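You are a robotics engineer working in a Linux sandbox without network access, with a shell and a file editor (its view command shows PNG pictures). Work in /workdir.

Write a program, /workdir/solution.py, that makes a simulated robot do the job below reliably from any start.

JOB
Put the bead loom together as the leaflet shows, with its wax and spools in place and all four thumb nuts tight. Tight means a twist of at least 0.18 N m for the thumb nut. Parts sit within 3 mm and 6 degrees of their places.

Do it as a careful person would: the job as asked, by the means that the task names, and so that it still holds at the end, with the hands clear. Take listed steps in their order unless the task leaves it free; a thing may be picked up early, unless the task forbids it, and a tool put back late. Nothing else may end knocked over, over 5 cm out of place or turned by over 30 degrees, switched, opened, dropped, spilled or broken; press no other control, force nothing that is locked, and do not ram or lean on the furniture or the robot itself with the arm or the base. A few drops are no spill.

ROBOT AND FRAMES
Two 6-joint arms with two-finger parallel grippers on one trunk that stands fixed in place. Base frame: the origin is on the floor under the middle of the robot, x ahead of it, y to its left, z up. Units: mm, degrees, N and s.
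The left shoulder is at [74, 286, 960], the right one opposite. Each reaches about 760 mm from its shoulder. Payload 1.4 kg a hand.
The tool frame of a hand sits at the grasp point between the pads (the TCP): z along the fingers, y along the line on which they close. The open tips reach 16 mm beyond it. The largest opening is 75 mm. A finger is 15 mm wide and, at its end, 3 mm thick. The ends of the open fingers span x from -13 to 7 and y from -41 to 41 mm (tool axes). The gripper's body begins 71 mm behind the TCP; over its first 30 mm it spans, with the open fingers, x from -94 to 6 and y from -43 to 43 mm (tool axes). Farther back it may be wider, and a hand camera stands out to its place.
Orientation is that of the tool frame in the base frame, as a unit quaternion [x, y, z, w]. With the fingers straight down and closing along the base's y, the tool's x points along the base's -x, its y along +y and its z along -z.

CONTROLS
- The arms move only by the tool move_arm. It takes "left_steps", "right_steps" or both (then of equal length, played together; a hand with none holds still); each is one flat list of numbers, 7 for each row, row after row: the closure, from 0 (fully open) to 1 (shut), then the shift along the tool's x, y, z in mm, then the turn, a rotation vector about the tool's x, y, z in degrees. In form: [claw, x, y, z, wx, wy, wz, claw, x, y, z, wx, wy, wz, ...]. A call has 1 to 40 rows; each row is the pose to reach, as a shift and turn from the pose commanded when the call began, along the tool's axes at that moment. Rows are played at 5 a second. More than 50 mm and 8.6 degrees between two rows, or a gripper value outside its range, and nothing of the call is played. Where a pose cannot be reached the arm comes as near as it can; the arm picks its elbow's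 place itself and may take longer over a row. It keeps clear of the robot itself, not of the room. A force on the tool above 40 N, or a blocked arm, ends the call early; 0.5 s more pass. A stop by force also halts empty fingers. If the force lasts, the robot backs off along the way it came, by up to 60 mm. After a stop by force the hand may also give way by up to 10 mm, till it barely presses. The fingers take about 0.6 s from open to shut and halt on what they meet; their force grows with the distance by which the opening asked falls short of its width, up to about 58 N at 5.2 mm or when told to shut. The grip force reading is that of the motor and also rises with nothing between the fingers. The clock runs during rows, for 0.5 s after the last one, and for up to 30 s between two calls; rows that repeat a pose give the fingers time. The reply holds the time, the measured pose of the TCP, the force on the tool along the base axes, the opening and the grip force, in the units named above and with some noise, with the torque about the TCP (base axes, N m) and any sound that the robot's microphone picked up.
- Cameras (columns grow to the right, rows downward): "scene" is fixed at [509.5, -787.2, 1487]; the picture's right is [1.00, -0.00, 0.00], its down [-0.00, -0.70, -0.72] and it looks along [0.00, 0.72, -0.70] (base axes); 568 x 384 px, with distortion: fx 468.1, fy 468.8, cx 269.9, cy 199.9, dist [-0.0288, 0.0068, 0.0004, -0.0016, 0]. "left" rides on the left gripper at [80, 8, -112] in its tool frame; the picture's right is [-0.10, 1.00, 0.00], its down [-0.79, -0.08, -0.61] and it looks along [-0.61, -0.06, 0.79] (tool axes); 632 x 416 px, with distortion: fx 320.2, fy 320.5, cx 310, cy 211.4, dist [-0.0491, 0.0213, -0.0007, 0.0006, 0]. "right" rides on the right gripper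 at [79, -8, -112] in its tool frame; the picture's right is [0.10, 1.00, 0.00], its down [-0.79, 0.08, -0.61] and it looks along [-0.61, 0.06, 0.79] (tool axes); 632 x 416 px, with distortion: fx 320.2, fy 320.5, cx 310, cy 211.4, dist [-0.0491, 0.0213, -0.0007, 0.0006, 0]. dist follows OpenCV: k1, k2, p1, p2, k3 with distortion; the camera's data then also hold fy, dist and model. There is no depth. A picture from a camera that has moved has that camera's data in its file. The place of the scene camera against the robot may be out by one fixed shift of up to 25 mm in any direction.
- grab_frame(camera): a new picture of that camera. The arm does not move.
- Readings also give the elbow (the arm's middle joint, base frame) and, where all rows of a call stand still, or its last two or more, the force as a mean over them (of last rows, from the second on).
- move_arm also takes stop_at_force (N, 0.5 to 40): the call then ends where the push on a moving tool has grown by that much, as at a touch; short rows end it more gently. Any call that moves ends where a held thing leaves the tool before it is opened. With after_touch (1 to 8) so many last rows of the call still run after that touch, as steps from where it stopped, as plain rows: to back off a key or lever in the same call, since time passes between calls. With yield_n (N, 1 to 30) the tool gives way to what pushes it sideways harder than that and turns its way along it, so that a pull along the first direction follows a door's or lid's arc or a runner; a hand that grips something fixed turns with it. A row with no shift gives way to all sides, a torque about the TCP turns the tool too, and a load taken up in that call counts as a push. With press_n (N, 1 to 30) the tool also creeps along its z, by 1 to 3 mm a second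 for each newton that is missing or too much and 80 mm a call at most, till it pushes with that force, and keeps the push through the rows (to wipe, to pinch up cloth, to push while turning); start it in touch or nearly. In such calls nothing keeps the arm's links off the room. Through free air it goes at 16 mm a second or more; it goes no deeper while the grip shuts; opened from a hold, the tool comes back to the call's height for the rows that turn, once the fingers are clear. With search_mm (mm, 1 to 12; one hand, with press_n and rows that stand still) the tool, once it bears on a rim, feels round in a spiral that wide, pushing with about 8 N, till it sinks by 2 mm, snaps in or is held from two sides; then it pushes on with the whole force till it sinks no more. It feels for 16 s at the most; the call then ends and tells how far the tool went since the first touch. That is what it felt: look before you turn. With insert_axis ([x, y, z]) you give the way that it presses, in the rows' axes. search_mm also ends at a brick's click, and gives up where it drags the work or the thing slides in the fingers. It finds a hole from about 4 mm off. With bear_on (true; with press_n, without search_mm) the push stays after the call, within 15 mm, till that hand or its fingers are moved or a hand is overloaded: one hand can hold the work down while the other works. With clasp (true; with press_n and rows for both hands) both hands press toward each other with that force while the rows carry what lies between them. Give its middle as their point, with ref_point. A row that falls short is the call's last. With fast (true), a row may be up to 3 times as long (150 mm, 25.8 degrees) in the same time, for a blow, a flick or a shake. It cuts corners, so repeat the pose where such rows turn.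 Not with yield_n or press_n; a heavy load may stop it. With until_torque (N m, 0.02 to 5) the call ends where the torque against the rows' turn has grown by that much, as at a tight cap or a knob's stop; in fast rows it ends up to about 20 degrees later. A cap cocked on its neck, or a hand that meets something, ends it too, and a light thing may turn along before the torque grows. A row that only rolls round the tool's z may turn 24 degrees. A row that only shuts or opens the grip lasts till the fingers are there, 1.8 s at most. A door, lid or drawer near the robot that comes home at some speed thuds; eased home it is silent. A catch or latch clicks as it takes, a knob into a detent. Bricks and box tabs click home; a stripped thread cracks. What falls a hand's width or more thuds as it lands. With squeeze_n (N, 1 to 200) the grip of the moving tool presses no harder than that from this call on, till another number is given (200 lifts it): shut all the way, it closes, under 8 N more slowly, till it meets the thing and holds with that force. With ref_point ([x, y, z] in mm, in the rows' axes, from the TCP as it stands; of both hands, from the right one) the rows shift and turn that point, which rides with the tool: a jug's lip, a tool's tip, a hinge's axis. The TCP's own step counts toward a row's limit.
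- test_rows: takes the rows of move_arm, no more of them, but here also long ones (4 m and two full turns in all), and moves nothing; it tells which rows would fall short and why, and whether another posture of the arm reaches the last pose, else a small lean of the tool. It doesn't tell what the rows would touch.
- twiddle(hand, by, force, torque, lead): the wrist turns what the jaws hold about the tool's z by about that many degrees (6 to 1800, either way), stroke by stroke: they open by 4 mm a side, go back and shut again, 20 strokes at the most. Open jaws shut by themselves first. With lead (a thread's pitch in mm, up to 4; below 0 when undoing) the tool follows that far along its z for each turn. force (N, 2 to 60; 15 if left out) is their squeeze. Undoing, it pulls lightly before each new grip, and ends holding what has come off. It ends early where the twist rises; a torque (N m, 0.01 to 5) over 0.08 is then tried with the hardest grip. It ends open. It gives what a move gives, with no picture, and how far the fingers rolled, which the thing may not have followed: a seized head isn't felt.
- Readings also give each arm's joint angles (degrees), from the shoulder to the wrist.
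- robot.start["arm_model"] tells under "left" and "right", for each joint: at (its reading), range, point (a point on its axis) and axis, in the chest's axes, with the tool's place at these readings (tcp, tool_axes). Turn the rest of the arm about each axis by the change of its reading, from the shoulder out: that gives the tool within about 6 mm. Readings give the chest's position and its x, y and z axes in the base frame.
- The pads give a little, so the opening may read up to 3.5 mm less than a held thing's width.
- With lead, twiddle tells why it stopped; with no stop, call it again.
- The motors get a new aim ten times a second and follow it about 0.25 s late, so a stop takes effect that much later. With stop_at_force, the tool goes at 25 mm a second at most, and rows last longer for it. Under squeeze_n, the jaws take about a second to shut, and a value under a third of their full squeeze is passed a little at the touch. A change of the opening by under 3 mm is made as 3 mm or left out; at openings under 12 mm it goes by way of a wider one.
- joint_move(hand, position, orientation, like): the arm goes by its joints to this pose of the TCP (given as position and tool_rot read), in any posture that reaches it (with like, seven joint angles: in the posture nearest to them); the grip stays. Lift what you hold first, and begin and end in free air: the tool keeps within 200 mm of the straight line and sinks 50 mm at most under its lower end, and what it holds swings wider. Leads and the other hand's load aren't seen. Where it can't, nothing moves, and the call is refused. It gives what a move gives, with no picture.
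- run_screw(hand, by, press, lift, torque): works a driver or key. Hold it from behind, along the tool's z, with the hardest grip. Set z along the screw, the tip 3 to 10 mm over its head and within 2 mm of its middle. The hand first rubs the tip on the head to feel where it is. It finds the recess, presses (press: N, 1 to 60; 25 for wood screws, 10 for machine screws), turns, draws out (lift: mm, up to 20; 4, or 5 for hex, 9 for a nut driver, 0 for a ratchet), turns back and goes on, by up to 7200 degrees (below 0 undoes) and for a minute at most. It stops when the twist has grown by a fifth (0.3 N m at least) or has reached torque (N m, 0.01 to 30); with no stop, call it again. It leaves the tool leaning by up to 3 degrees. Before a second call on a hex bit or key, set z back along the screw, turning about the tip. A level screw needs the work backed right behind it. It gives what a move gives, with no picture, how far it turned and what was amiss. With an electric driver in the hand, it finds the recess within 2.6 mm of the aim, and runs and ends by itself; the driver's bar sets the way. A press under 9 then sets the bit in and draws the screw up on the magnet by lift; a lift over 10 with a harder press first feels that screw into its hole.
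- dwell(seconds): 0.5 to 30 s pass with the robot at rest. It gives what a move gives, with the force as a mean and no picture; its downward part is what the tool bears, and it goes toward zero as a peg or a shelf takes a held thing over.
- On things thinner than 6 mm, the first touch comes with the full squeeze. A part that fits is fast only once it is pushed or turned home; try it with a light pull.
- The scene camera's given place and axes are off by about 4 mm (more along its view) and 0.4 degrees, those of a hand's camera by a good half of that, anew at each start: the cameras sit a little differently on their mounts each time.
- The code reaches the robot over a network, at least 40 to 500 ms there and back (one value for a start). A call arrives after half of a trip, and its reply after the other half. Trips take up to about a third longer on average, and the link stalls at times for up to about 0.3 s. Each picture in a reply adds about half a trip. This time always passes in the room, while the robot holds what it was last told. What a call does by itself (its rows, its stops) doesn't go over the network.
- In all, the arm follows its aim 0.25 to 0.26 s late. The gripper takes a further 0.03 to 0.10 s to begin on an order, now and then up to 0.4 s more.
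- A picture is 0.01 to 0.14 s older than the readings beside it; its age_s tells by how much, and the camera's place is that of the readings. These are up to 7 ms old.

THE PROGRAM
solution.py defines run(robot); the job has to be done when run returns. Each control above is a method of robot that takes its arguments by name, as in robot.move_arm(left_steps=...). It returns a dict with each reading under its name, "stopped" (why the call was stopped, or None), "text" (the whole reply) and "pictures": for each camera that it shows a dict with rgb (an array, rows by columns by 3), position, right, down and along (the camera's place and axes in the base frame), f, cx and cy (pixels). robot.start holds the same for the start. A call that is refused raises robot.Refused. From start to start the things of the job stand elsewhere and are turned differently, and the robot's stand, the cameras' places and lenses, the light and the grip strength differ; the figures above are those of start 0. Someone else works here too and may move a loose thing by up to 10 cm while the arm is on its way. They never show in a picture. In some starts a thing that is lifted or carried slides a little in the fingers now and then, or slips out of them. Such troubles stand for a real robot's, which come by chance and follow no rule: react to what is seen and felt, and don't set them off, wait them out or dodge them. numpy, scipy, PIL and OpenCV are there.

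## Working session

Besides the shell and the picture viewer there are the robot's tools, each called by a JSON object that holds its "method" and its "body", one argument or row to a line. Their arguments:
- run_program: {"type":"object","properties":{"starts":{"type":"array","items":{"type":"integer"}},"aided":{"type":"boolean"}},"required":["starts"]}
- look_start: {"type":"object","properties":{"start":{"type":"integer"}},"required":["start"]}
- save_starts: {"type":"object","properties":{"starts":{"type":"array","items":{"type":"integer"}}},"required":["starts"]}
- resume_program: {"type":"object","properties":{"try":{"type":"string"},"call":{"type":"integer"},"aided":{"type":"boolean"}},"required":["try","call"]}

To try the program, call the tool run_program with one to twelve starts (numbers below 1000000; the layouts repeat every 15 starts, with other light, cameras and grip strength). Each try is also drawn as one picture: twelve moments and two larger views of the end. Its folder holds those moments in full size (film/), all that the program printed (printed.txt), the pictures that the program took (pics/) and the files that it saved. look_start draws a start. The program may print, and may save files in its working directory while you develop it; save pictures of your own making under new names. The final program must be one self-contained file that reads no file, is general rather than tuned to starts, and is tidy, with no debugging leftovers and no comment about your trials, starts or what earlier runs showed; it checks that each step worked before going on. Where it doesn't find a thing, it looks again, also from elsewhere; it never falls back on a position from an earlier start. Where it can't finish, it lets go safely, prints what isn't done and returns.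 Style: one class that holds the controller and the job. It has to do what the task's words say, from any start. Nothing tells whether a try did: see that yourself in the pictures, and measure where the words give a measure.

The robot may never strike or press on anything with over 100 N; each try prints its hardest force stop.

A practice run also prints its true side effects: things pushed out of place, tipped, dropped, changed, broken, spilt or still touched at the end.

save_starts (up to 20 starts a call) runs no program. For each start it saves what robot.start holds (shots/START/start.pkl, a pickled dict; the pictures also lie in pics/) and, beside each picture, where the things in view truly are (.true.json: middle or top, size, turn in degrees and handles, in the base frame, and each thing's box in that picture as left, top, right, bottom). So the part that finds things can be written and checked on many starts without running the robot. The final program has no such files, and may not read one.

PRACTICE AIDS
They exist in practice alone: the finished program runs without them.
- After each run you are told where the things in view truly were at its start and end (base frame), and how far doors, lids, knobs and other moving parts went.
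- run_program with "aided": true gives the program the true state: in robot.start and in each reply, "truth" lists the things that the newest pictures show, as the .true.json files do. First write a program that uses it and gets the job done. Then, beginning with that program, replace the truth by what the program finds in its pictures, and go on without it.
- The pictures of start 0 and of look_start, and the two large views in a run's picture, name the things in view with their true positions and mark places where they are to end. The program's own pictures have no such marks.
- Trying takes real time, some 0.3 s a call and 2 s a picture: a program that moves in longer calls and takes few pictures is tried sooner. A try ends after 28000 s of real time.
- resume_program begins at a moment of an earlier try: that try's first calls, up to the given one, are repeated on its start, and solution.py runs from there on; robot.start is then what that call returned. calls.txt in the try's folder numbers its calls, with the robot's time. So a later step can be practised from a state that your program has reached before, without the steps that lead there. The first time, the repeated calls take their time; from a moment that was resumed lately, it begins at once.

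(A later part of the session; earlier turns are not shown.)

```bash
cd /workdir && wc -l src/*.py dev/*.py && cat dev/build.sh && cat src/10_geometry.py
```

```text
   200 src/10_geometry.py
   277 src/20_shapes.py
   168 src/30_matching.py
   355 src/40_filter.py
   350 src/50_planning.py
   497 src/60_motion.py
    35 dev/a1.py
    77 dev/base.py
    38 dev/c1.py
    13 dev/d1.py
    41 dev/e1.py
    34 dev/e2.py
    41 dev/e3.py
     8 dev/e4.py
    11 dev/e5.py
    26 dev/e6.py
    20 dev/e7.py
     5 dev/ed.py
     1 dev/full.py
    13 dev/g1.py
    46 dev/g2.py
    50 dev/geo.py
    20 dev/h1.py
    22 dev/h2.py
    11 dev/h3.py
    20 dev/j1.py
    17 dev/j2.py
     5 dev/j3.py
    37 dev/j4.py
    38 dev/j5.py
    31 dev/k1.py
    20 dev/k10.py
    28 dev/k2.py
    39 dev/k3.py
    41 dev/k4.py
    17 dev/k5.py
    10 dev/k6.py
    17 dev/k7.py
    22 dev/k8.py
    15 dev/k9.py
    33 dev/kin.py
     7 dev/lay.py
     9 dev/lg.py
    45 dev/lib.py
    36 dev/m1.py
    10 dev/mont.py
    23 dev/n0.py
    22 dev/n1.py
     1 dev/noturn.py
    27 dev/p1.py
    35 dev/p2.py
    48 dev/p3.py
     9 dev/plot.py
    19 dev/probe.py
    14 dev/q1.py
    12 dev/q2.py
    13 dev/q3.py
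    15 dev/q4.py
     8 dev/q5.py
    24 dev/q6.py
    31 dev/q7.py
    37 dev/q8.py
    45 dev/q9.py
    16 dev/r1.py
     1 dev/resume.py
    30 dev/show.py
    15 dev/t1.py
    41 dev/t2.py
    13 dev/tm.py
    95 dev/trace.py
   122 dev/vis.py
    29 dev/wrap.py
  3601 total
#!/bin/bash
# build.sh probe.py : sources + spy + probe -> solution.py
cd /workdir; cat src/*.py dev/wrap.py "$@" > solution.py; python3 -m py_compile solution.py && echo built
"""Assembles the bead loom: wax, spools, sides, rollers, comb bars and thumb nuts, in the leaflet's order.

Every picture is matched against edge models of the parts. One Kalman filter takes from these
matches both the places of the parts and the errors of the arms' readings, so the hands can be
steered in the frame of the table. Units are mm, degrees, N and N m; poses are 4 x 4 matrices.
"""
from contextlib import suppress
from itertools import permutations, product
from types import SimpleNamespace as Record

import cv2
import numpy as np
from scipy.spatial.transform import Rotation

X, Y, Z = np.eye(3)
HANDS = ("left", "right")
TABLE = 740.0
FULL_OPENING, SHUT = 75.0, 8.0

# The loom, in the frame of its bed (origin in the middle of the underside).
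BED_TOP, STUD_TOP, STUD_X, STUD_Y, PEG_X, PEG_TOP, RING_TOP = 18.0, 88.0, 80.0, 50.0, 49.0, 39.0, 24.0
SIDE_HEIGHT, NOTCH_X, NOTCH_FLOOR, AXLE_RADIUS = 46.0, 118.0, 25.3, 5.0
COMB_HEIGHT, NUT_HEIGHT, NUT_TRAVEL, NUT_PITCH = 12.0, 16.6, 6.0, 1.0
REST_AXLE_HEIGHT, REST_AXLE_X = 22.6, 30.0
LEAFLET_SLOPE = 60.0
RESTING_HEIGHT = {"roller": 13.0}

# A finger in the tool frame, by level: z, x of its back edge, thickness. Its front edge is straight.
FINGER = np.array([[16.0, -10.0, 3.0], [-4.0, -24.0, 7.5], [-20.0, -38.0, 13.5],
                   [-42.0, -62.0, 23.5], [-58.0, -94.0, 31.0], [-72.0, -94.0, 31.0]])
FINGER_FRONT = 6.5


# ---------------------------------------------------------------------------------------- poses

def unit(v):
    return v / np.linalg.norm(v, axis=-1, keepdims=True)


def pose(rotation, position):
    rotation, position = np.asarray(rotation, float), np.asarray(position, float)
    out = np.zeros(np.broadcast_shapes(rotation.shape[:-2], position.shape[:-1]) + (4, 4))
    out[..., :3, :3], out[..., :3, 3], out[..., 3, 3] = rotation, position, 1.0
    return out


def shift(vector):
    return pose(np.eye(3), vector)


def turn(axis, degrees):
    vector = np.asarray(axis, float) * np.asarray(degrees, float)[..., None]
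    return twist(np.concatenate([np.zeros_like(vector), vector], axis=-1))


def twist(values):
    """The pose for a shift and a rotation vector."""
    values = np.asarray(values, float)
    rotation = Rotation.from_rotvec(values[..., 3:].reshape(-1, 3), degrees=True).as_matrix()
    return pose(rotation.reshape(values.shape[:-1] + (3, 3)), values[..., :3])


def untwist(poses):
    vector = Rotation.from_matrix(poses[..., :3, :3].reshape(-1, 3, 3)).as_rotvec(degrees=True)
    return np.concatenate([poses[..., :3, 3], vector.reshape(poses.shape[:-2] + (3,))], axis=-1)


def inverse(poses):
    back = np.swapaxes(poses[..., :3, :3], -1, -2)
    return pose(back, -(back @ poses[..., :3, 3:])[..., 0])


def carry(poses, points):
    """The points (n x 3, or one) of a frame, in the frame that holds its pose."""
    points = np.asarray(points, float)
    if points.ndim == 1:
        return poses[..., :3, :3] @ points + poses[..., :3, 3]
    return points @ np.swapaxes(poses[..., :3, :3], -1, -2) + poses[..., None, :3, 3]


def standing(x, y, yaw, z=TABLE):
    return shift([x, y, z]) @ turn(Z, yaw)


def heading(poses):
    return np.degrees(np.arctan2(poses[..., 1, 0], poses[..., 0, 0]))


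def tilt(poses):
    """The angle between a frame's z and the vertical, whichever way up it is."""
    return np.degrees(np.arccos(np.minimum(np.abs(poses[..., 2, 2]), 1.0)))


def wrap(degrees, period=360.0):
    return (degrees + period / 2) % period - period / 2


def blend(start, goal, step, turn_step=6.0):
    """Poses along the straight way from start to goal, the goal included."""
    way = untwist(inverse(start) @ goal)
    count = max(1, int(np.ceil(max(np.linalg.norm(way[:3]) / step, np.linalg.norm(way[3:]) / turn_step))))
    return start @ twist(np.arange(1, count + 1)[:, None] / count * way)


def pointing(yaw, lean=0.0, roll=0.0):
    """The tool with its fingers down and forward by lean, facing yaw, rolled about the fingers."""
    return turn(Z, yaw) @ turn(Y, 180.0 - np.asarray(lean, float)) @ turn(Z, roll)


# ----------------------------------------------------------------------------------------- arms

def read_arm(start, hand):
    """The chain of an arm: a swivel, three parallel pitch joints, a wrist yaw and a roll."""
    model = start["arm_model"][hand]
    chest = pose(np.transpose(start["chest axes"]), start["chest position"])
    live = [i for i, (low, high) in enumerate(model["range"]) if low < high]
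    axes = Rotation.from_matrix(np.transpose(model["tool_axes"])).as_matrix()
    arm = Record(at=np.array(model["at"])[live], limits=np.array(model["range"])[live],
                 points=carry(chest, np.array(model["point"])[live]), tool=chest @ pose(axes, model["tcp"]),
                 axes=unit(np.array(model["axis"])[live] @ chest[:3, :3].T))
    arm.base = arm.points[0]
    wrist = arm.points[5] + arm.axes[5] * ((arm.points[4] - arm.points[5]) @ arm.axes[5])
    arm.wrist = carry(inverse(arm.tool), wrist)
    arm.outward = np.cross(arm.axes[1], Z)
    arm.plane = [complex((p - arm.base) @ arm.outward, (p - arm.base)[2]) for p in (*arm.points[1:4], wrist)]
    return arm


def forward(arm, joints):
    """The tool's pose, and each joint's point and axis, for joint angles (... x 6)."""
    chain, points, axes = shift(np.zeros(joints.shape[:-1] + (3,))), [], []
    for i, (point, axis) in enumerate(zip(arm.points, arm.axes)):
        points.append(carry(chain, point))
        axes.append(chain[..., :3, :3] @ axis)
        chain = chain @ shift(point) @ turn(axis, joints[..., i] - arm.at[i]) @ shift(-point)
    return chain @ arm.tool, np.stack(points, axis=-2), np.stack(axes, axis=-2)


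def joints_for(arm, tools):
    """The joint angles for tool poses, and how many degrees they keep from their nearest limit."""
    def angle(first, second, axis):
        return np.degrees(np.arctan2((np.cross(first, second) * axis).sum(-1), (first * second).sum(-1)))

    def wrist_angles(frames, outward):
        normal, along = np.cross(Z, outward), frames[..., :3, 2]
        hinge = unit(np.cross(normal, along))
        pitch = (hinge * outward).sum(-1) + 1j * hinge[..., 2]
        return hinge, pitch, angle(normal, along, hinge), angle(hinge, frames[..., :3, 0], along)

    shoulder, elbow, knuckle, wrist = arm.plane
    offset = carry(tools, arm.wrist) - arm.base
    outward = unit(offset * [1, 1, 0])
    hinge, pitch_0, yaw_0, roll_0 = wrist_angles(arm.tool, arm.outward)
    _, pitch, yaw, roll = wrist_angles(tools, outward)
    span = (offset * outward).sum(-1) + 1j * offset[..., 2] + (knuckle - wrist) * pitch / pitch_0 - shoulder
    upper, fore = abs(elbow - shoulder), abs(knuckle - elbow)
    cosine = (np.abs(span) ** 2 - upper ** 2 - fore ** 2) / (2 * upper * fore)
    bend = np.arccos(np.clip(cosine, -1, 1))
    lift = -np.angle(span / (upper + fore * np.exp(-1j * bend)) / (elbow - shoulder), deg=True)
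    fold = np.degrees(bend) + np.angle((knuckle - elbow) / (elbow - shoulder), deg=True)
    change = np.stack([angle(arm.outward, outward, arm.axes[0]), lift, fold,
                       -np.angle(pitch / pitch_0, deg=True) - lift - fold,
                       (yaw - yaw_0) * np.sign(hinge @ arm.axes[4]),
                       (roll - roll_0) * np.sign(arm.tool[:3, 2] @ arm.axes[5])], axis=-1)
    middle = arm.limits.mean(axis=1)
    joints = middle + wrap(arm.at + change - middle)
    slack = np.minimum(joints - arm.limits[:, 0], arm.limits[:, 1] - joints).min(axis=-1)
    stretch = np.where(cosine < 1, np.degrees(bend), -np.degrees(np.arccosh(np.maximum(cosine, 1))))
    return joints, np.minimum(slack, (stretch - 10.0) / 2)


# An arm's errors: joint offsets, sag under gravity, play, a shift and turn of all its poses about its base,
# a remainder that changes as it moves, and its camera's mount. These are their usual values and spreads.
OFFSET, SAG, PLAY, BASE, REMAINDER, MOUNT = (slice(6 * i, 6 * i + 6) for i in range(6))
ARM_ERRORS = np.r_[np.zeros(6), 0, .04, .02, .15, .12, .1, 0, .2, .2, .2, .2, .1, 0, 0, 0, 0, -1, 0, np.zeros(12)]
ARM_SPREAD = np.r_[1, 1.4, 1.4, 3.3, 2, 2.6, 0, .07, .07, .13, .13, .13, 0, .13, .13, .13, .13, .13,
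                   40, 40, 40, .8, .8, 1.1, 1, 1, 1, .22, .22, .22, 2, 2, 3, .25, .25, .25]
LARGEST_STRAIN = 8.0


def true_joints(arm, errors, joints):
    """The angles at which an arm's joints truly stand when they read as given."""
    tool, points, axes = forward(arm, joints)
    load = np.zeros(joints.shape)
    for centre, mass, carried_by in ((carry(tool, [-43.0, 0.0, -130.0]), 1.2, 6), (points[..., 3, :], 0.8, 3), (points[..., 2, :], 1.2, 2)):
        lever = (np.cross(centre[..., None, :] - points, -Z) * axes).sum(-1) / 100
        load[..., :carried_by] += mass * lever[..., :carried_by]
    bent = joints + errors[..., OFFSET] + errors[..., SAG] * load + errors[..., PLAY] * np.tanh(5 * load)
    tool, points, axes = forward(arm, bent)
    gap = untwist(shift(arm.base - tool[..., :3, 3]) @ twist(errors[..., BASE]) @ shift(tool[..., :3, 3] - arm.base))
    rates = np.concatenate([np.radians(np.cross(axes, tool[..., None, :3, 3] - points)), axes], axis=-1)
    strain = np.linalg.solve(rates @ np.swapaxes(rates, -1, -2) + 1e-7 * np.eye(6), rates @ gap[..., None])[..., 0]
    return bent + strain / np.maximum(np.abs(strain).max(axis=-1, keepdims=True) / LARGEST_STRAIN, 1)


def true_tool(arm, errors, read):
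    """Where the tool truly is when it reads as given."""
    joints, _ = joints_for(arm, read)
    change = forward(arm, true_joints(arm, errors, joints))[0] @ inverse(forward(arm, joints)[0])
    return change @ read @ twist(errors[..., REMAINDER])
```

```bash
cd /workdir && cat src/20_shapes.py
```

```text
# --------------------------------------------------------------------------------------- shapes

def shape(colours, body, boxes=(), rods=(), lines=(), circles=(), lean=0.0):
    """A part's model: solid boxes (low, high) and rods (end, end, radius), and the edges to look for.

    The body (half length, half width, bottom, top) gives the points that have to show the part's
    colours, and round it pairs of points of which at least one must not.
    """
    def arrays(items):
        return [[np.array(value, float) for value in item] for item in items]

    def outline(grow, z):
        if model.round:
            return ring(z * Z, Z, length + grow, 14)[0]
        x, y = length + grow, width + grow
        points = [[u, sign * y, z] for sign in (-1, 1) for u in np.linspace(-x, x, 8)]
        points += [[sign * x, v, z] for sign in (-1, 1) for v in np.linspace(-y, y, 5)[1:-1]]
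        return carry(turn(X, lean), points)

    length, width, bottom, top = body
    model = Record(colours=colours, body=body, round=length == width, lines=arrays(lines), circles=arrays(circles),
                   boxes=[(np.minimum(a, b), np.maximum(a, b)) for a, b in arrays(boxes)], rods=arrays(rods))
    margin = 2.0 + width / 25
    model.inside = np.vstack([outline(-margin, top - 1), outline(-margin, bottom + 1)[::2], outline(-0.6 * width, top)[::2]])
    model.around = np.stack([outline(margin, bottom), outline(margin, top)])
    model.hulls = [box_corners(low, high) for low, high in model.boxes]
    model.hulls += [np.vstack([ring(end, unit(b - a), radius, 16)[0] for end in (a, b)]) for a, b, radius in model.rods]
    model.hulls = model.hulls or [outline(0, top)]
    model.corners = np.vstack(model.hulls)
    return model


def joined(model, other, at):
    """A model with another fixed to it, at a pose that is turned by quarter turns only."""
    return Record(**{**vars(model), "colours": model.colours + " " + other.colours,
                     "lines": model.lines + [carry(at, line) for line in other.lines],
                     "circles": model.circles + [(carry(at, c), at[:3, :3] @ axis, r) for c, axis, r in other.circles],
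                     "rods": model.rods + [(*carry(at, [a, b]), radius) for a, b, radius in other.rods],
                     "boxes": model.boxes + [np.sort(carry(at, box), axis=0) for box in other.boxes],
                     "hulls": model.hulls + [carry(at, hull) for hull in other.hulls]})


def box_corners(low, high):
    return np.array([[x, y, z] for x in (low[0], high[0]) for y in (low[1], high[1]) for z in (low[2], high[2])], float)


def box_edges(low, high):
    corners = box_corners(low, high)
    return [(corners[i], corners[i + bit]) for i in range(8) for bit in (1, 2, 4) if not i & bit]


def skin(low, high, spacing):
    """Points on the faces of a box."""
    axes = [np.linspace(a, b, 2 + int((b - a) / spacing)) for a, b in zip(low, high)]
    grid = np.stack(np.meshgrid(*axes), axis=-1).reshape(-1, 3)
    return grid[(np.isclose(grid, low) | np.isclose(grid, high)).any(axis=1)]


def ring(centre, axis, radius, count):
    """Points round a circle, and its direction at each."""
    first = unit(np.cross(axis, X if abs(axis[0]) < 0.7 else Y))
    angles = np.arange(count)[:, None] * 2 * np.pi / count
    spokes = np.cos(angles) * first + np.sin(angles) * np.cross(axis, first)
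    return centre + radius * spokes, np.cross(axis, spokes)


def build_shapes():
    """The models of all parts. Long parts lie along their x; all but the roller have z = 0 below."""
    both = (-1, 1)
    posts = [([i * STUD_X, j * STUD_Y], STUD_TOP - 0.8, 2.9) for i in both for j in both]
    posts += [([i * PEG_X, 0], PEG_TOP - 0.6, 2.9) for i in both]
    slab = ([-150, -70, 0], [150, 70, BED_TOP - 1.5])
    bed = shape("brown", (150, 70, 0, BED_TOP), [slab],
                [([*at, BED_TOP], [*at, top], radius) for at, top, radius in posts], box_edges(*slab),
                [([*at, top], Z, radius) for at, top, radius in posts] + [((RING_TOP - 0.8) * Z, Z, r) for r in (17.1, 19.4)])

    inner, outer, top, half = NOTCH_X - 5.7, NOTCH_X + 5.7, SIDE_HEIGHT, 9.15
    profile = [(138, 0), (138, top - 3), (135, top), (outer + 2, top), (outer, top - 3), (outer, NOTCH_FLOOR),
               (inner, NOTCH_FLOOR), (inner, top - 3), (inner - 1.5, top)]
    profile += [(-x, z) for x, z in reversed(profile)]
    side = shape("pale", (138, half, 0, top),
                 [([-138, -half, 0], [138, half, NOTCH_FLOOR]), ([-inner, -half, 0], [inner, half, top - 2]),
                  ([1.5 - inner, -half, 0], [inner - 1.5, half, top])]
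                 + [([i * outer, -half, 0], [i * 138, half, top - 3]) for i in both],
                 lines=[([x, j * half, z], [u, j * half, w]) for j in both
                        for (x, z), (u, w) in zip(profile, profile[1:] + profile[:1])]
                 + [([x, -half, z], [x, half, z]) for x, z in profile],
                 circles=[([i * STUD_X, 0, top], Z, 3.8) for i in both])

    top = COMB_HEIGHT - 0.7
    bar = ([-62, -11, 0], [62, 11, top])
    comb = shape("brown", (62, 11, 0, top), [bar], [([-30, 0, top + 3], [30, 0, top + 3], 3.0)], box_edges(*bar),
                 [([i * STUD_Y, 0, top], Z, 3.6) for i in both])
    turned = ((-39.0, 39.0, 13.0), (39.0, 40.0, 12.0), (40.0, 62.0, 4.3), (62.0, 72.0, 9.3), (63.7, 70.3, 11.0))
    turned += tuple((-b, -a, radius) for a, b, radius in turned[1:])
    roller = shape("pale", (39.4, 11, -5, 5), rods=[(a * X, b * X, radius) for a, b, radius in turned],
                   circles=[(i * x * X, X, r) for i in both for x, r in ((39, 13), (40, 12), (63.7, 11), (70.3, 11), (72, 9.3))])
    board = ([-85, -62, 0], [85, 62, 6.4])
    rest = shape("pale", (85, 62, 0, 6.4),
                 [board] + [([i * 46, j * REST_AXLE_X + k * 6, 6], [i * 54, j * REST_AXLE_X + k * 12, 26])
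                            for i in both for j in both for k in both], lines=box_edges(*board))
    nut = shape("yellow white", (13, 13, 6.4, 16.3),
                rods=[(0 * Z, 7.4 * Z, 7.2), (7.4 * Z, 15.3 * Z, 13.4), (15.3 * Z, 16.2 * Z, 12.6)],
                circles=[(z * Z, Z, r) for z, r in ((7.4, 13.4), (15.3, 13.5), (16.2, 12.6), (16.2, 3.1))])
    wax = shape("yellow", (16, 16, 0, 19), rods=[(0 * Z, 18.5 * Z, 15.8)],
                circles=[(0 * Z, Z, 15.8), (18.5 * Z, Z, 15.8), (19.6 * Z, Z, 14.5)])
    spool = shape("red pale", (13.5, 13.5, 0, 39.3),
                  rods=[(0 * Z, 3 * Z, 13.5), (3 * Z, 36.3 * Z, 13.0), (36.3 * Z, 39.3 * Z, 13.5)],
                  circles=[(z * Z, Z, r) for z, r in ((0, 13.5), (3, 13), (36.3, 13.5), (39.3, 13.5), (39.3, 3.4))])
    sheet = carry(shift(6 * Z) @ turn(X, LEAFLET_SLOPE), [[-210, 0, 0], [210, 0, 0], [210, 297, 0], [-210, 297, 0]])
    leaflet = shape("print", (210, 148.5, 0, 0), lines=zip(sheet, np.roll(sheet, 1, axis=0)), lean=LEAFLET_SLOPE)
    for points in (leaflet.inside, leaflet.around, leaflet.corners, *leaflet.hulls):
        points += sheet.mean(axis=0)
    return dict(bed=bed, leaflet=leaflet, rest=rest, side=side, comb=comb, roller=roller, spool=spool, wax=wax, nut=nut)


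def finger_shape(opening):
    """The outline of the fingers as the hand's own camera sees it."""
    outline = np.array([[6, 20.95, -42], [6, 11.46, -20], [3.92, 8.26, -4], [5.88, 3.32, 16], [5.88, 0.4, 16],
                        [-6.02, 0.4, 16], [-24.13, 0.88, -4], [-38.63, 2.01, -20]]) + opening / 2 * Y
    both = [outline * [1, sign, 1] for sign in (-1, 1)]
    return Record(colours="", lines=[edge for line in both for edge in zip(line, line[1:])],
                  boxes=[], rods=[], circles=[], corners=np.vstack(both))


SHAPES = build_shapes()
PLATFORM_TOP = skin([-100, -425, 858], [164, 425, 858], 12)


def edge_points(model, eye, spacing):
    """Points on a model's edges and outlines as seen from eye, and the edge's direction at each."""
    lines, points, directions = list(model.lines), [], []
    for a, b, radius in model.rods:
        axis = unit(b - a)
        across = eye - a - axis * ((eye - a) @ axis)
        near = min(radius / np.linalg.norm(across), 1.0)
        for sign in (-1, 1):
            rim = radius * (near * unit(across) + sign * np.sqrt(1 - near ** 2) * np.cross(axis, unit(across)))
            lines.append((a + rim, b + rim))
    for a, b in lines:
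        count = max(1, int(np.linalg.norm(b - a) / spacing))
        points.append(a + (np.arange(count)[:, None] + 0.5) / count * (b - a))
        directions.append(np.tile(unit(b - a), (count, 1)))
    for centre, axis, radius in model.circles:
        on_ring, along = ring(centre, axis, radius, max(10, int(6.3 * radius / spacing)))
        points.append(on_ring)
        directions.append(along)
    return np.vstack(points), np.vstack(directions)


def hides(model, eye, points, skin=0.25):
    """For each point, whether the model's solids stand between it and the eye."""
    rays = points - eye
    rays[np.abs(rays) < 1e-9] = 1e-9
    hidden = np.zeros(len(points), bool)
    for low, high in model.boxes:
        first, second = (low + skin - eye) / rays, (high - skin - eye) / rays
        enter, leave = np.minimum(first, second).max(axis=1), np.maximum(first, second).min(axis=1)
        hidden |= (enter < leave) & (enter < 1) & (leave > 0)
    for a, b, radius in model.rods:
        axis, start = unit(b - a), eye - a
        along, height = rays @ axis, start @ axis
        across, off = rays - along[:, None] * axis, start - height * axis
        square, mixed = (across ** 2).sum(axis=1), across @ off
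        root = np.sqrt(np.maximum(mixed ** 2 - square * (off @ off - (radius - skin) ** 2), 0))
        first, second = (skin - height) / along, (np.linalg.norm(b - a) - skin - height) / along
        enter = np.maximum((-mixed - root) / square, np.minimum(first, second))
        leave = np.minimum((-mixed + root) / square, np.maximum(first, second))
        hidden |= (enter < leave) & (enter < 1) & (leave > 0)
    return hidden


def hand_hulls(opening):
    """Convex pieces of the gripper in the tool frame."""
    hulls = [box_corners([-94, -45, -101], [6, 45, -71]), box_corners([-94, -opening / 2, -72], [6, opening / 2, -58])]
    for sign in (-1, 1):
        levels = [[[x, sign * (opening / 2 + y), z] for x in (back, FINGER_FRONT) for y in (0, thickness)]
                  for z, back, thickness in FINGER]
        hulls += [np.array(lower + upper) for lower, upper in zip(levels, levels[1:])]
    return hulls


# ------------------------------------------------------------------------------------- pictures

def read_picture(picture):
    axes = Rotation.from_matrix(np.transpose([picture["right"], picture["down"], picture["along"]])).as_matrix()
    rgb = np.asarray(picture["rgb"])
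    return Record(rgb=rgb, image=cv2.GaussianBlur(rgb.astype(np.float32), (0, 0), 0.5),
                  size=np.array(rgb.shape[1::-1]), given=pose(axes, picture["position"]),
                  focal=np.array([picture["f"], picture.get("fy", picture["f"])]),
                  centre=np.array([picture["cx"], picture["cy"]]),
                  distortion=np.array(picture.get("dist", np.zeros(5)), float),
                  blocked=np.zeros(rgb.shape[:2], bool), edges={})


def project(view, points):
    """Pixels for points in the camera's frame; what lies behind the camera lands far outside."""
    k1, k2, p1, p2, _ = view.distortion
    depth = np.maximum(points[..., 2], 1.0)
    x, y = points[..., 0] / depth, points[..., 1] / depth
    square = np.minimum(x * x + y * y, 2.0)
    radial = 1 + square * (k1 + square * k2)
    bend_x, bend_y = np.clip(x, -2, 2), np.clip(y, -2, 2)
    pixels = np.stack([x * radial + 2 * p1 * bend_x * bend_y + p2 * (square + 2 * bend_x ** 2),
                       y * radial + 2 * p2 * bend_x * bend_y + p1 * (square + 2 * bend_y ** 2)], axis=-1)
    return np.clip(pixels * view.focal + view.centre, -9999, 9999)


def in_sight(view, pixels, border=3):
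    inside = ((pixels > border) & (pixels < view.size - 1 - border)).all(axis=-1)
    columns, rows = np.moveaxis(np.where(inside[..., None], np.round(pixels), 0).astype(int), -1, 0)
    return inside & ~view.blocked[rows, columns]


def silhouette(view, hulls):
    """The pixels that convex solids, given in the camera's frame, cover."""
    mask = np.zeros(view.blocked.shape, np.uint8)
    for hull in hulls:
        ahead = hull[hull[:, 2] > 15]
        if len(ahead) >= 3:
            outline = cv2.convexHull(np.round(project(view, ahead) * 8).astype(np.int32))
            cv2.fillConvexPoly(mask, outline, 1, shift=3)
    return mask


def visible_edges(view, model, placed, solids, pitch=3.0):
    """The model's edge points that the view shows, their pixels and normals; poses are in the camera's frame."""
    eye = inverse(placed)[:3, 3]
    nearest = np.linalg.norm(eye - np.clip(eye, model.corners.min(axis=0), model.corners.max(axis=0)))
    spacing = 0.8 * pitch * max(nearest, 40.0) / view.focal[0]
    points, directions = edge_points(model, eye, spacing)
    seen = carry(placed, points)
    pixels = project(view, seen)
    along = (project(view, carry(placed, points + 0.1 * directions)) - pixels) / 0.1
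    length = np.linalg.norm(along, axis=1)
    keep = np.flatnonzero((seen[:, 2] > 20) & in_sight(view, pixels) & (length * seen[:, 2] > 0.15 * view.focal[0]))
    keep = keep[np.diff(np.floor(np.cumsum(length[keep]) * spacing / pitch), prepend=-1) > 0]
    for other, at in solids:
        if len(keep):
            back = inverse(at)
            keep = keep[~hides(other, back[:3, 3], carry(back, seen[keep]))]
    along = along[keep] / length[keep, None]
    return points[keep], pixels[keep], np.c_[along[:, 1], -along[:, 0]]


def edge_maps(view, reach):
    """For six directions of the normal, how strong an edge lies within about that many pixels."""
    if reach not in view.edges:
        across, down = (cv2.Sobel(cv2.GaussianBlur(view.image, (0, 0), 0.8), -1, *order) / 8 for order in ((1, 0), (0, 1)))
        level, disc = view.image.mean(axis=2) + 25, cv2.getStructuringElement(cv2.MORPH_ELLIPSE, (2 * (reach // 2) + 1,) * 2)
        view.edges[reach] = []
        for cosine, sine in zip(np.cos(np.arange(6) * np.pi / 6).tolist(), np.sin(np.arange(6) * np.pi / 6).tolist()):
            square, askew = (np.linalg.norm(a * across + b * down, axis=2) for a, b in ((cosine, sine), (-sine, cosine)))
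            strength = np.maximum((square - 2 * askew) / level - 0.015, 0)
            view.edges[reach].append(cv2.GaussianBlur(cv2.dilate(strength / (strength + 0.04), disc), (0, 0), reach / 2))
    return np.array(view.edges[reach])


def find_steps(view, pixels, normals, reach):
    """For each pixel, the strongest colour steps along its normal: their offsets and strengths (0 to 1)."""
    offsets = np.arange(-reach - 1, reach + 1.01, 0.5)
    line = pixels[:, None] + offsets[:, None] * normals[:, None]
    aside = np.c_[-normals[:, 1], normals[:, 0]][:, None]
    before, middle, after = (cv2.remap(view.image, (line + side * aside).astype(np.float32), None, cv2.INTER_LINEAR,
                                       borderMode=cv2.BORDER_REPLICATE) for side in (-1, 0, 1))
    profile = (before + middle + after) / 3
    slope = np.linalg.norm(profile[:, 2:] - profile[:, :-2], axis=2)
    askew = np.linalg.norm(after - before, axis=2)[:, 2:-2] / 2
    left, peak, right = slope[:, :-2], slope[:, 1:-1], slope[:, 2:]
    fine = np.clip(0.25 * (left - right) / np.minimum(left - 2 * peak + right, -1e-6), -0.3, 0.3)
    strength = np.maximum((peak - askew) / (profile[:, 2:-2].mean(axis=2) + 25) - 0.025, 0)
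    strength *= (peak >= left) & (peak > right)
    best = np.argsort(-strength, axis=1)[:, :6]
    strength = np.take_along_axis(strength, best, axis=1)
    return np.take_along_axis(offsets[2:-2] + fine, best, axis=1), strength / (strength + 0.1)
```

```bash
cd /workdir && cat src/30_matching.py
```

```text
def colour_logs(view):
    """For each pixel: how warm, how green and how bright it is, as logarithms."""
    logs = np.log(view.image + 8)
    return logs[..., 0] - logs[..., 2], logs[..., 1] - (logs[..., 0] + logs[..., 2]) / 2, logs.mean(axis=2)


def rays_to_height(view, camera, pixels, height):
    """Where the rays through the pixels meet a level plane."""
    matrix = np.array([[view.focal[0], 0, view.centre[0]], [0, view.focal[1], view.centre[1]], [0, 0, 1]])
    flat = cv2.undistortPoints(np.asarray(pixels, float).reshape(-1, 1, 2), matrix, view.distortion).reshape(-1, 2)
    rays = np.c_[flat, np.ones(len(flat))] @ camera[:3, :3].T
    return camera[:3, 3] + rays * ((height - camera[2, 3]) / np.minimum(rays[:, 2], -1e-3))[:, None]


def table_tint(view, camera):
    """The colour of the table top, which is the coolest large surface in front of the robot."""
    ground = np.array([[x, y, TABLE] for x in range(200, 700, 8) for y in range(-400, 400, 8)])
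    pixels = project(view, carry(inverse(camera), ground))
    columns, rows = np.round(pixels[in_sight(view, pixels)]).astype(int).T
    colours = np.stack(colour_logs(view), axis=-1)[rows, columns]
    colours = colours[colours[:, 2] > np.median(colours[:, 2]) - 0.6]
    return np.median(colours[np.abs(colours[:, 0] - np.percentile(colours[:, 0], 15)) < 0.07], axis=0)


def sort_colours(view, tint):
    """Gives the view a map (0 to 1) for each colour that matters, judged against the table's."""
    def ramp(values, zero, one):
        return np.clip((values - zero) / (one - zero), 0, 1).astype(np.float32)

    warm, green, bright = (logs - usual for logs, usual in zip(colour_logs(view), tint))
    hue, coloured = green / np.maximum(warm, 0.3), ramp(warm, 0.38, 0.52)
    glare, dimmest = ramp(view.image[..., 0], 238, 250), view.image.min(axis=2)
    white = np.maximum(ramp(np.log(dimmest + 8) - tint[2], 0.1, 0.22) * ramp(warm, 0.08, 0.14), ramp(dimmest, 232, 244))
    view.colours = dict(
        table=ramp(np.abs(warm + 0.03), 0.22, 0.14) * ramp(np.abs(green), 0.07, 0.04) * ramp(bright, -1.3, -1.0) * (1 - glare),
        red=coloured * ramp(hue, -0.1, -0.2), brown=coloured * ramp(hue, -0.22, -0.14) * ramp(hue, 0.04, 0.015),
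        pale=np.maximum(coloured * ramp(hue, 0.24, 0.18), glare * ramp(warm, 0.25, 0.35)) * ramp(hue, 0.01, 0.04),
        yellow=coloured * ramp(hue, 0.1, 0.16), white=white * ramp(green, 0.08, 0.04))
    blank = cv2.morphologyEx((view.colours["white"] > 0.5).astype(np.uint8), cv2.MORPH_CLOSE, np.ones((5, 5), np.uint8))
    view.colours["print"] = np.zeros_like(white)
    for outline in cv2.findContours(blank, cv2.RETR_EXTERNAL, cv2.CHAIN_APPROX_SIMPLE)[0]:
        cv2.fillConvexPoly(view.colours["print"], cv2.convexHull(outline), 1.0)


def own_colour(view, model):
    return np.minimum(sum(view.colours[name] for name in model.colours.split()), 1.0)


def colour_fit(view, model, placed):
    """For poses in the camera's frame: the shares of the part that are in sight and show its colour,
    and the shares round it that are in sight, show another colour and show the table."""
    def look_up(points, *maps):
        pixels = project(view, carry(placed, points))
        seen = in_sight(view, pixels, 1)
        columns, rows = np.moveaxis(np.where(seen[..., None], np.round(pixels), 0).astype(int), -1, 0)
        return np.stack([seen] + [seen * values[rows, columns] for values in maps])

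    own, table = own_colour(view, model), view.colours["table"]
    inside = look_up(model.inside, own, table).mean(axis=-1)
    around = np.maximum(*(look_up(points, 1 - own, table) for points in model.around)).mean(axis=-1)
    score = 1.3 * inside[1] - 0.3 * inside[0] - 0.7 * inside[2] + 1.5 * around[1] + 0.5 * around[2] - around[0]
    return Record(score=score / 2, seen=np.minimum(inside[0], around[0]), own=inside[1] / (inside[0] + 1e-6),
                  bare=inside[2] / (inside[0] + 1e-6), other=around[1] / (around[0] + 1e-6),
                  table=around[2] / (around[0] + 1e-6))


def coarse_search(placed, spread, score):
    """The change of a pose, within its spread (6 x 6), that scores best; the score also takes the round (0 to 5)."""
    draws = np.random.default_rng(0)
    values, vectors = np.linalg.eigh(spread)
    scale = vectors * np.sqrt(np.maximum(values, 0))
    middle, scatter = np.zeros(6), 1.5 * np.eye(6)
    for number, count in enumerate((1200, 400, 300, 300, 300, 200)):
        samples = middle + draws.standard_normal((count, 6)) @ scatter.T
        best = samples[np.argsort(0.004 * (samples ** 2).sum(axis=1) - score(placed @ twist(samples @ scale.T), number))[:16]]
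        middle = best[:6].mean(axis=0)
        scatter = np.linalg.cholesky(np.cov(best.T) + 0.15 * scatter @ scatter.T)
    return scale @ middle


def edge_fit(view, poses, points, normals, reach):
    """For poses in the camera's frame, how well edge points with these normals lie on the picture's edges."""
    layers = np.round(np.arctan2(normals[:, 1], normals[:, 0]) * 6 / np.pi).astype(int) % 6
    pixels = project(view, carry(poses, points))
    seen = in_sight(view, pixels, 1)
    columns, rows = np.moveaxis(np.where(seen[..., None], np.round(pixels), 0).astype(int), -1, 0)
    return np.where(seen, edge_maps(view, reach)[layers, rows, columns], 0.3).mean(axis=-1)


def edge_search(view, placed, points, normals, spread):
    """The change of a pose that lays its edge points best on the picture's edges."""
    reaches = (20 if spread[0, 0] > 16 else 12, 12, 5, 5, 2, 2)
    return coarse_search(placed, spread, lambda poses, number: edge_fit(view, poses, points, normals, reaches[number]))


def pixel_change(view, placed, points):
    """How the points' pixels (n x 2) follow a change of the pose (n x 2 x 6)."""
    pixels = project(view, carry(placed @ twist(0.01 * np.eye(7, 6, -1)), points))
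    return np.moveaxis(pixels[1:] - pixels[0], 0, -1) / 0.01


def match(view, model, placed, spread, others, search=None):
    """Fits a model to the picture, starting from a pose in the camera's frame and its spread (6 x 6).

    Others are the solids that may hide it: (model, pose, whether it goes along with a correction).
    Where the spread is wide, a search by "colours" or by "edges" comes first.
    Returns the pose, the share of edges found, and the curvature and slope of the fit.
    """
    shown = visible_edges(view, model, placed, [], 12.0)[0]
    change = pixel_change(view, placed, shown if len(shown) else model.corners)
    doubt, offset = np.sqrt(np.einsum("nai,ij,naj->", change, spread, change) / (2 * len(change))), np.zeros(6)
    if doubt > 4 and search == "colours":
        offset, doubt = coarse_search(placed, spread, lambda poses, _: colour_fit(view, model, poses).score), 3.0
    elif doubt > 3 and search == "edges":
        points, _, normals = visible_edges(view, model, placed, [(model, placed)], 5.0)
        if len(points):
            offset, doubt = edge_search(view, placed, points, normals, spread), 2.5
    stiffness = np.linalg.inv(spread)
    for blur in np.geomspace(np.clip(doubt, 1.5, 5.0), 1.0, 3):
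        guess = placed @ twist(offset)
        solids = [(other, guess @ inverse(placed) @ at if along else at) for other, at, along in others]
        points, pixels, normals = visible_edges(view, model, guess, [(model, guess)] + solids)
        if len(points) < 10:
            return None
        rates = np.einsum("na,nai->ni", normals, pixel_change(view, guess, points))
        coarseness = np.maximum(1.0, 0.35 * view.focal[0] / carry(guess, points)[:, 2])
        steps, strengths = find_steps(view, pixels, normals, np.ceil(2.5 * max(blur, coarseness.max())))
        worth, step = 1.2 / np.sqrt(len(points)) / (0.5 * coarseness) ** 2, np.zeros(6)
        for share in np.geomspace(1, 0.6, 5):
            width = share * np.maximum(blur, coarseness)[:, None]
            weights = strengths * np.exp(-0.5 * ((steps - (rates @ step)[:, None]) / width) ** 2)
            weights /= weights.sum(axis=1, keepdims=True) + 0.15
            curvature = rates.T @ (rates * (worth * weights.sum(axis=1))[:, None])
            slope = rates.T @ (worth * (weights * steps).sum(axis=1))
            step = np.linalg.solve(curvature + stiffness, slope - stiffness @ offset)
        offset = untwist(twist(offset) @ twist(step))
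    return Record(pose=placed @ twist(offset), support=weights.sum(axis=1).mean(), count=len(points),
                  curvature=curvature, slope=slope - curvature @ step)


def likely_places(view, camera, kind, model, taken):
    """Poses on the table where the picture's colours, outside the taken pixels, suggest such a part."""
    _, width, _, top = model.body
    middle = model.inside.mean(axis=0)
    rows, columns = 2 * np.array(np.nonzero(((own_colour(view, model) > 0.6) & ~taken & ~view.blocked)[::2, ::2]))
    if not len(rows):
        return []
    places = rays_to_height(view, camera, np.c_[columns, rows], TABLE + RESTING_HEIGHT.get(kind, 0.0) + middle[2])
    bare = cv2.erode(view.colours["table"], np.ones((3, 3))) > 0.8
    to_table = cv2.distanceTransform((~bare).astype(np.uint8), cv2.DIST_L2, 3)[rows, columns]
    to_table *= np.linalg.norm(places - camera[:3, 3], axis=1) / view.focal[0]
    places = places[(places[:, 0] > 60) & (np.linalg.norm(places[:, :2], axis=1) < 1100) & (to_table < 2 * width + top)]
    places = places[np.unique(np.round(places[:, :2] / (2.5 + width / 6)), axis=0, return_index=True)[1]]
    if not len(places):
        return []
    yaws = np.zeros(1) if model.round else np.arange(-180, 0, 5.0 if kind == "side" else 10.0)
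    places = places[::1 + len(places) * len(yaws) // 60000]
    poses = (shift(places)[:, None] @ turn(Z, yaws) @ shift(-middle)).reshape(-1, 4, 4)
    scores = np.concatenate([colour_fit(view, model, inverse(camera) @ some).score
                             for some in np.array_split(poses, 1 + len(poses) // 4000)])
    found = []
    while len(found) < 7 and scores.max() > 0.3:
        found.append(poses[np.argmax(scores)])
        offsets = carry(inverse(found[-1]), carry(poses, middle)) - middle
        scores[(np.abs(offsets[:, :2]) < np.array(model.body[:2]) + 10).all(axis=1)] = 0
    return found
```

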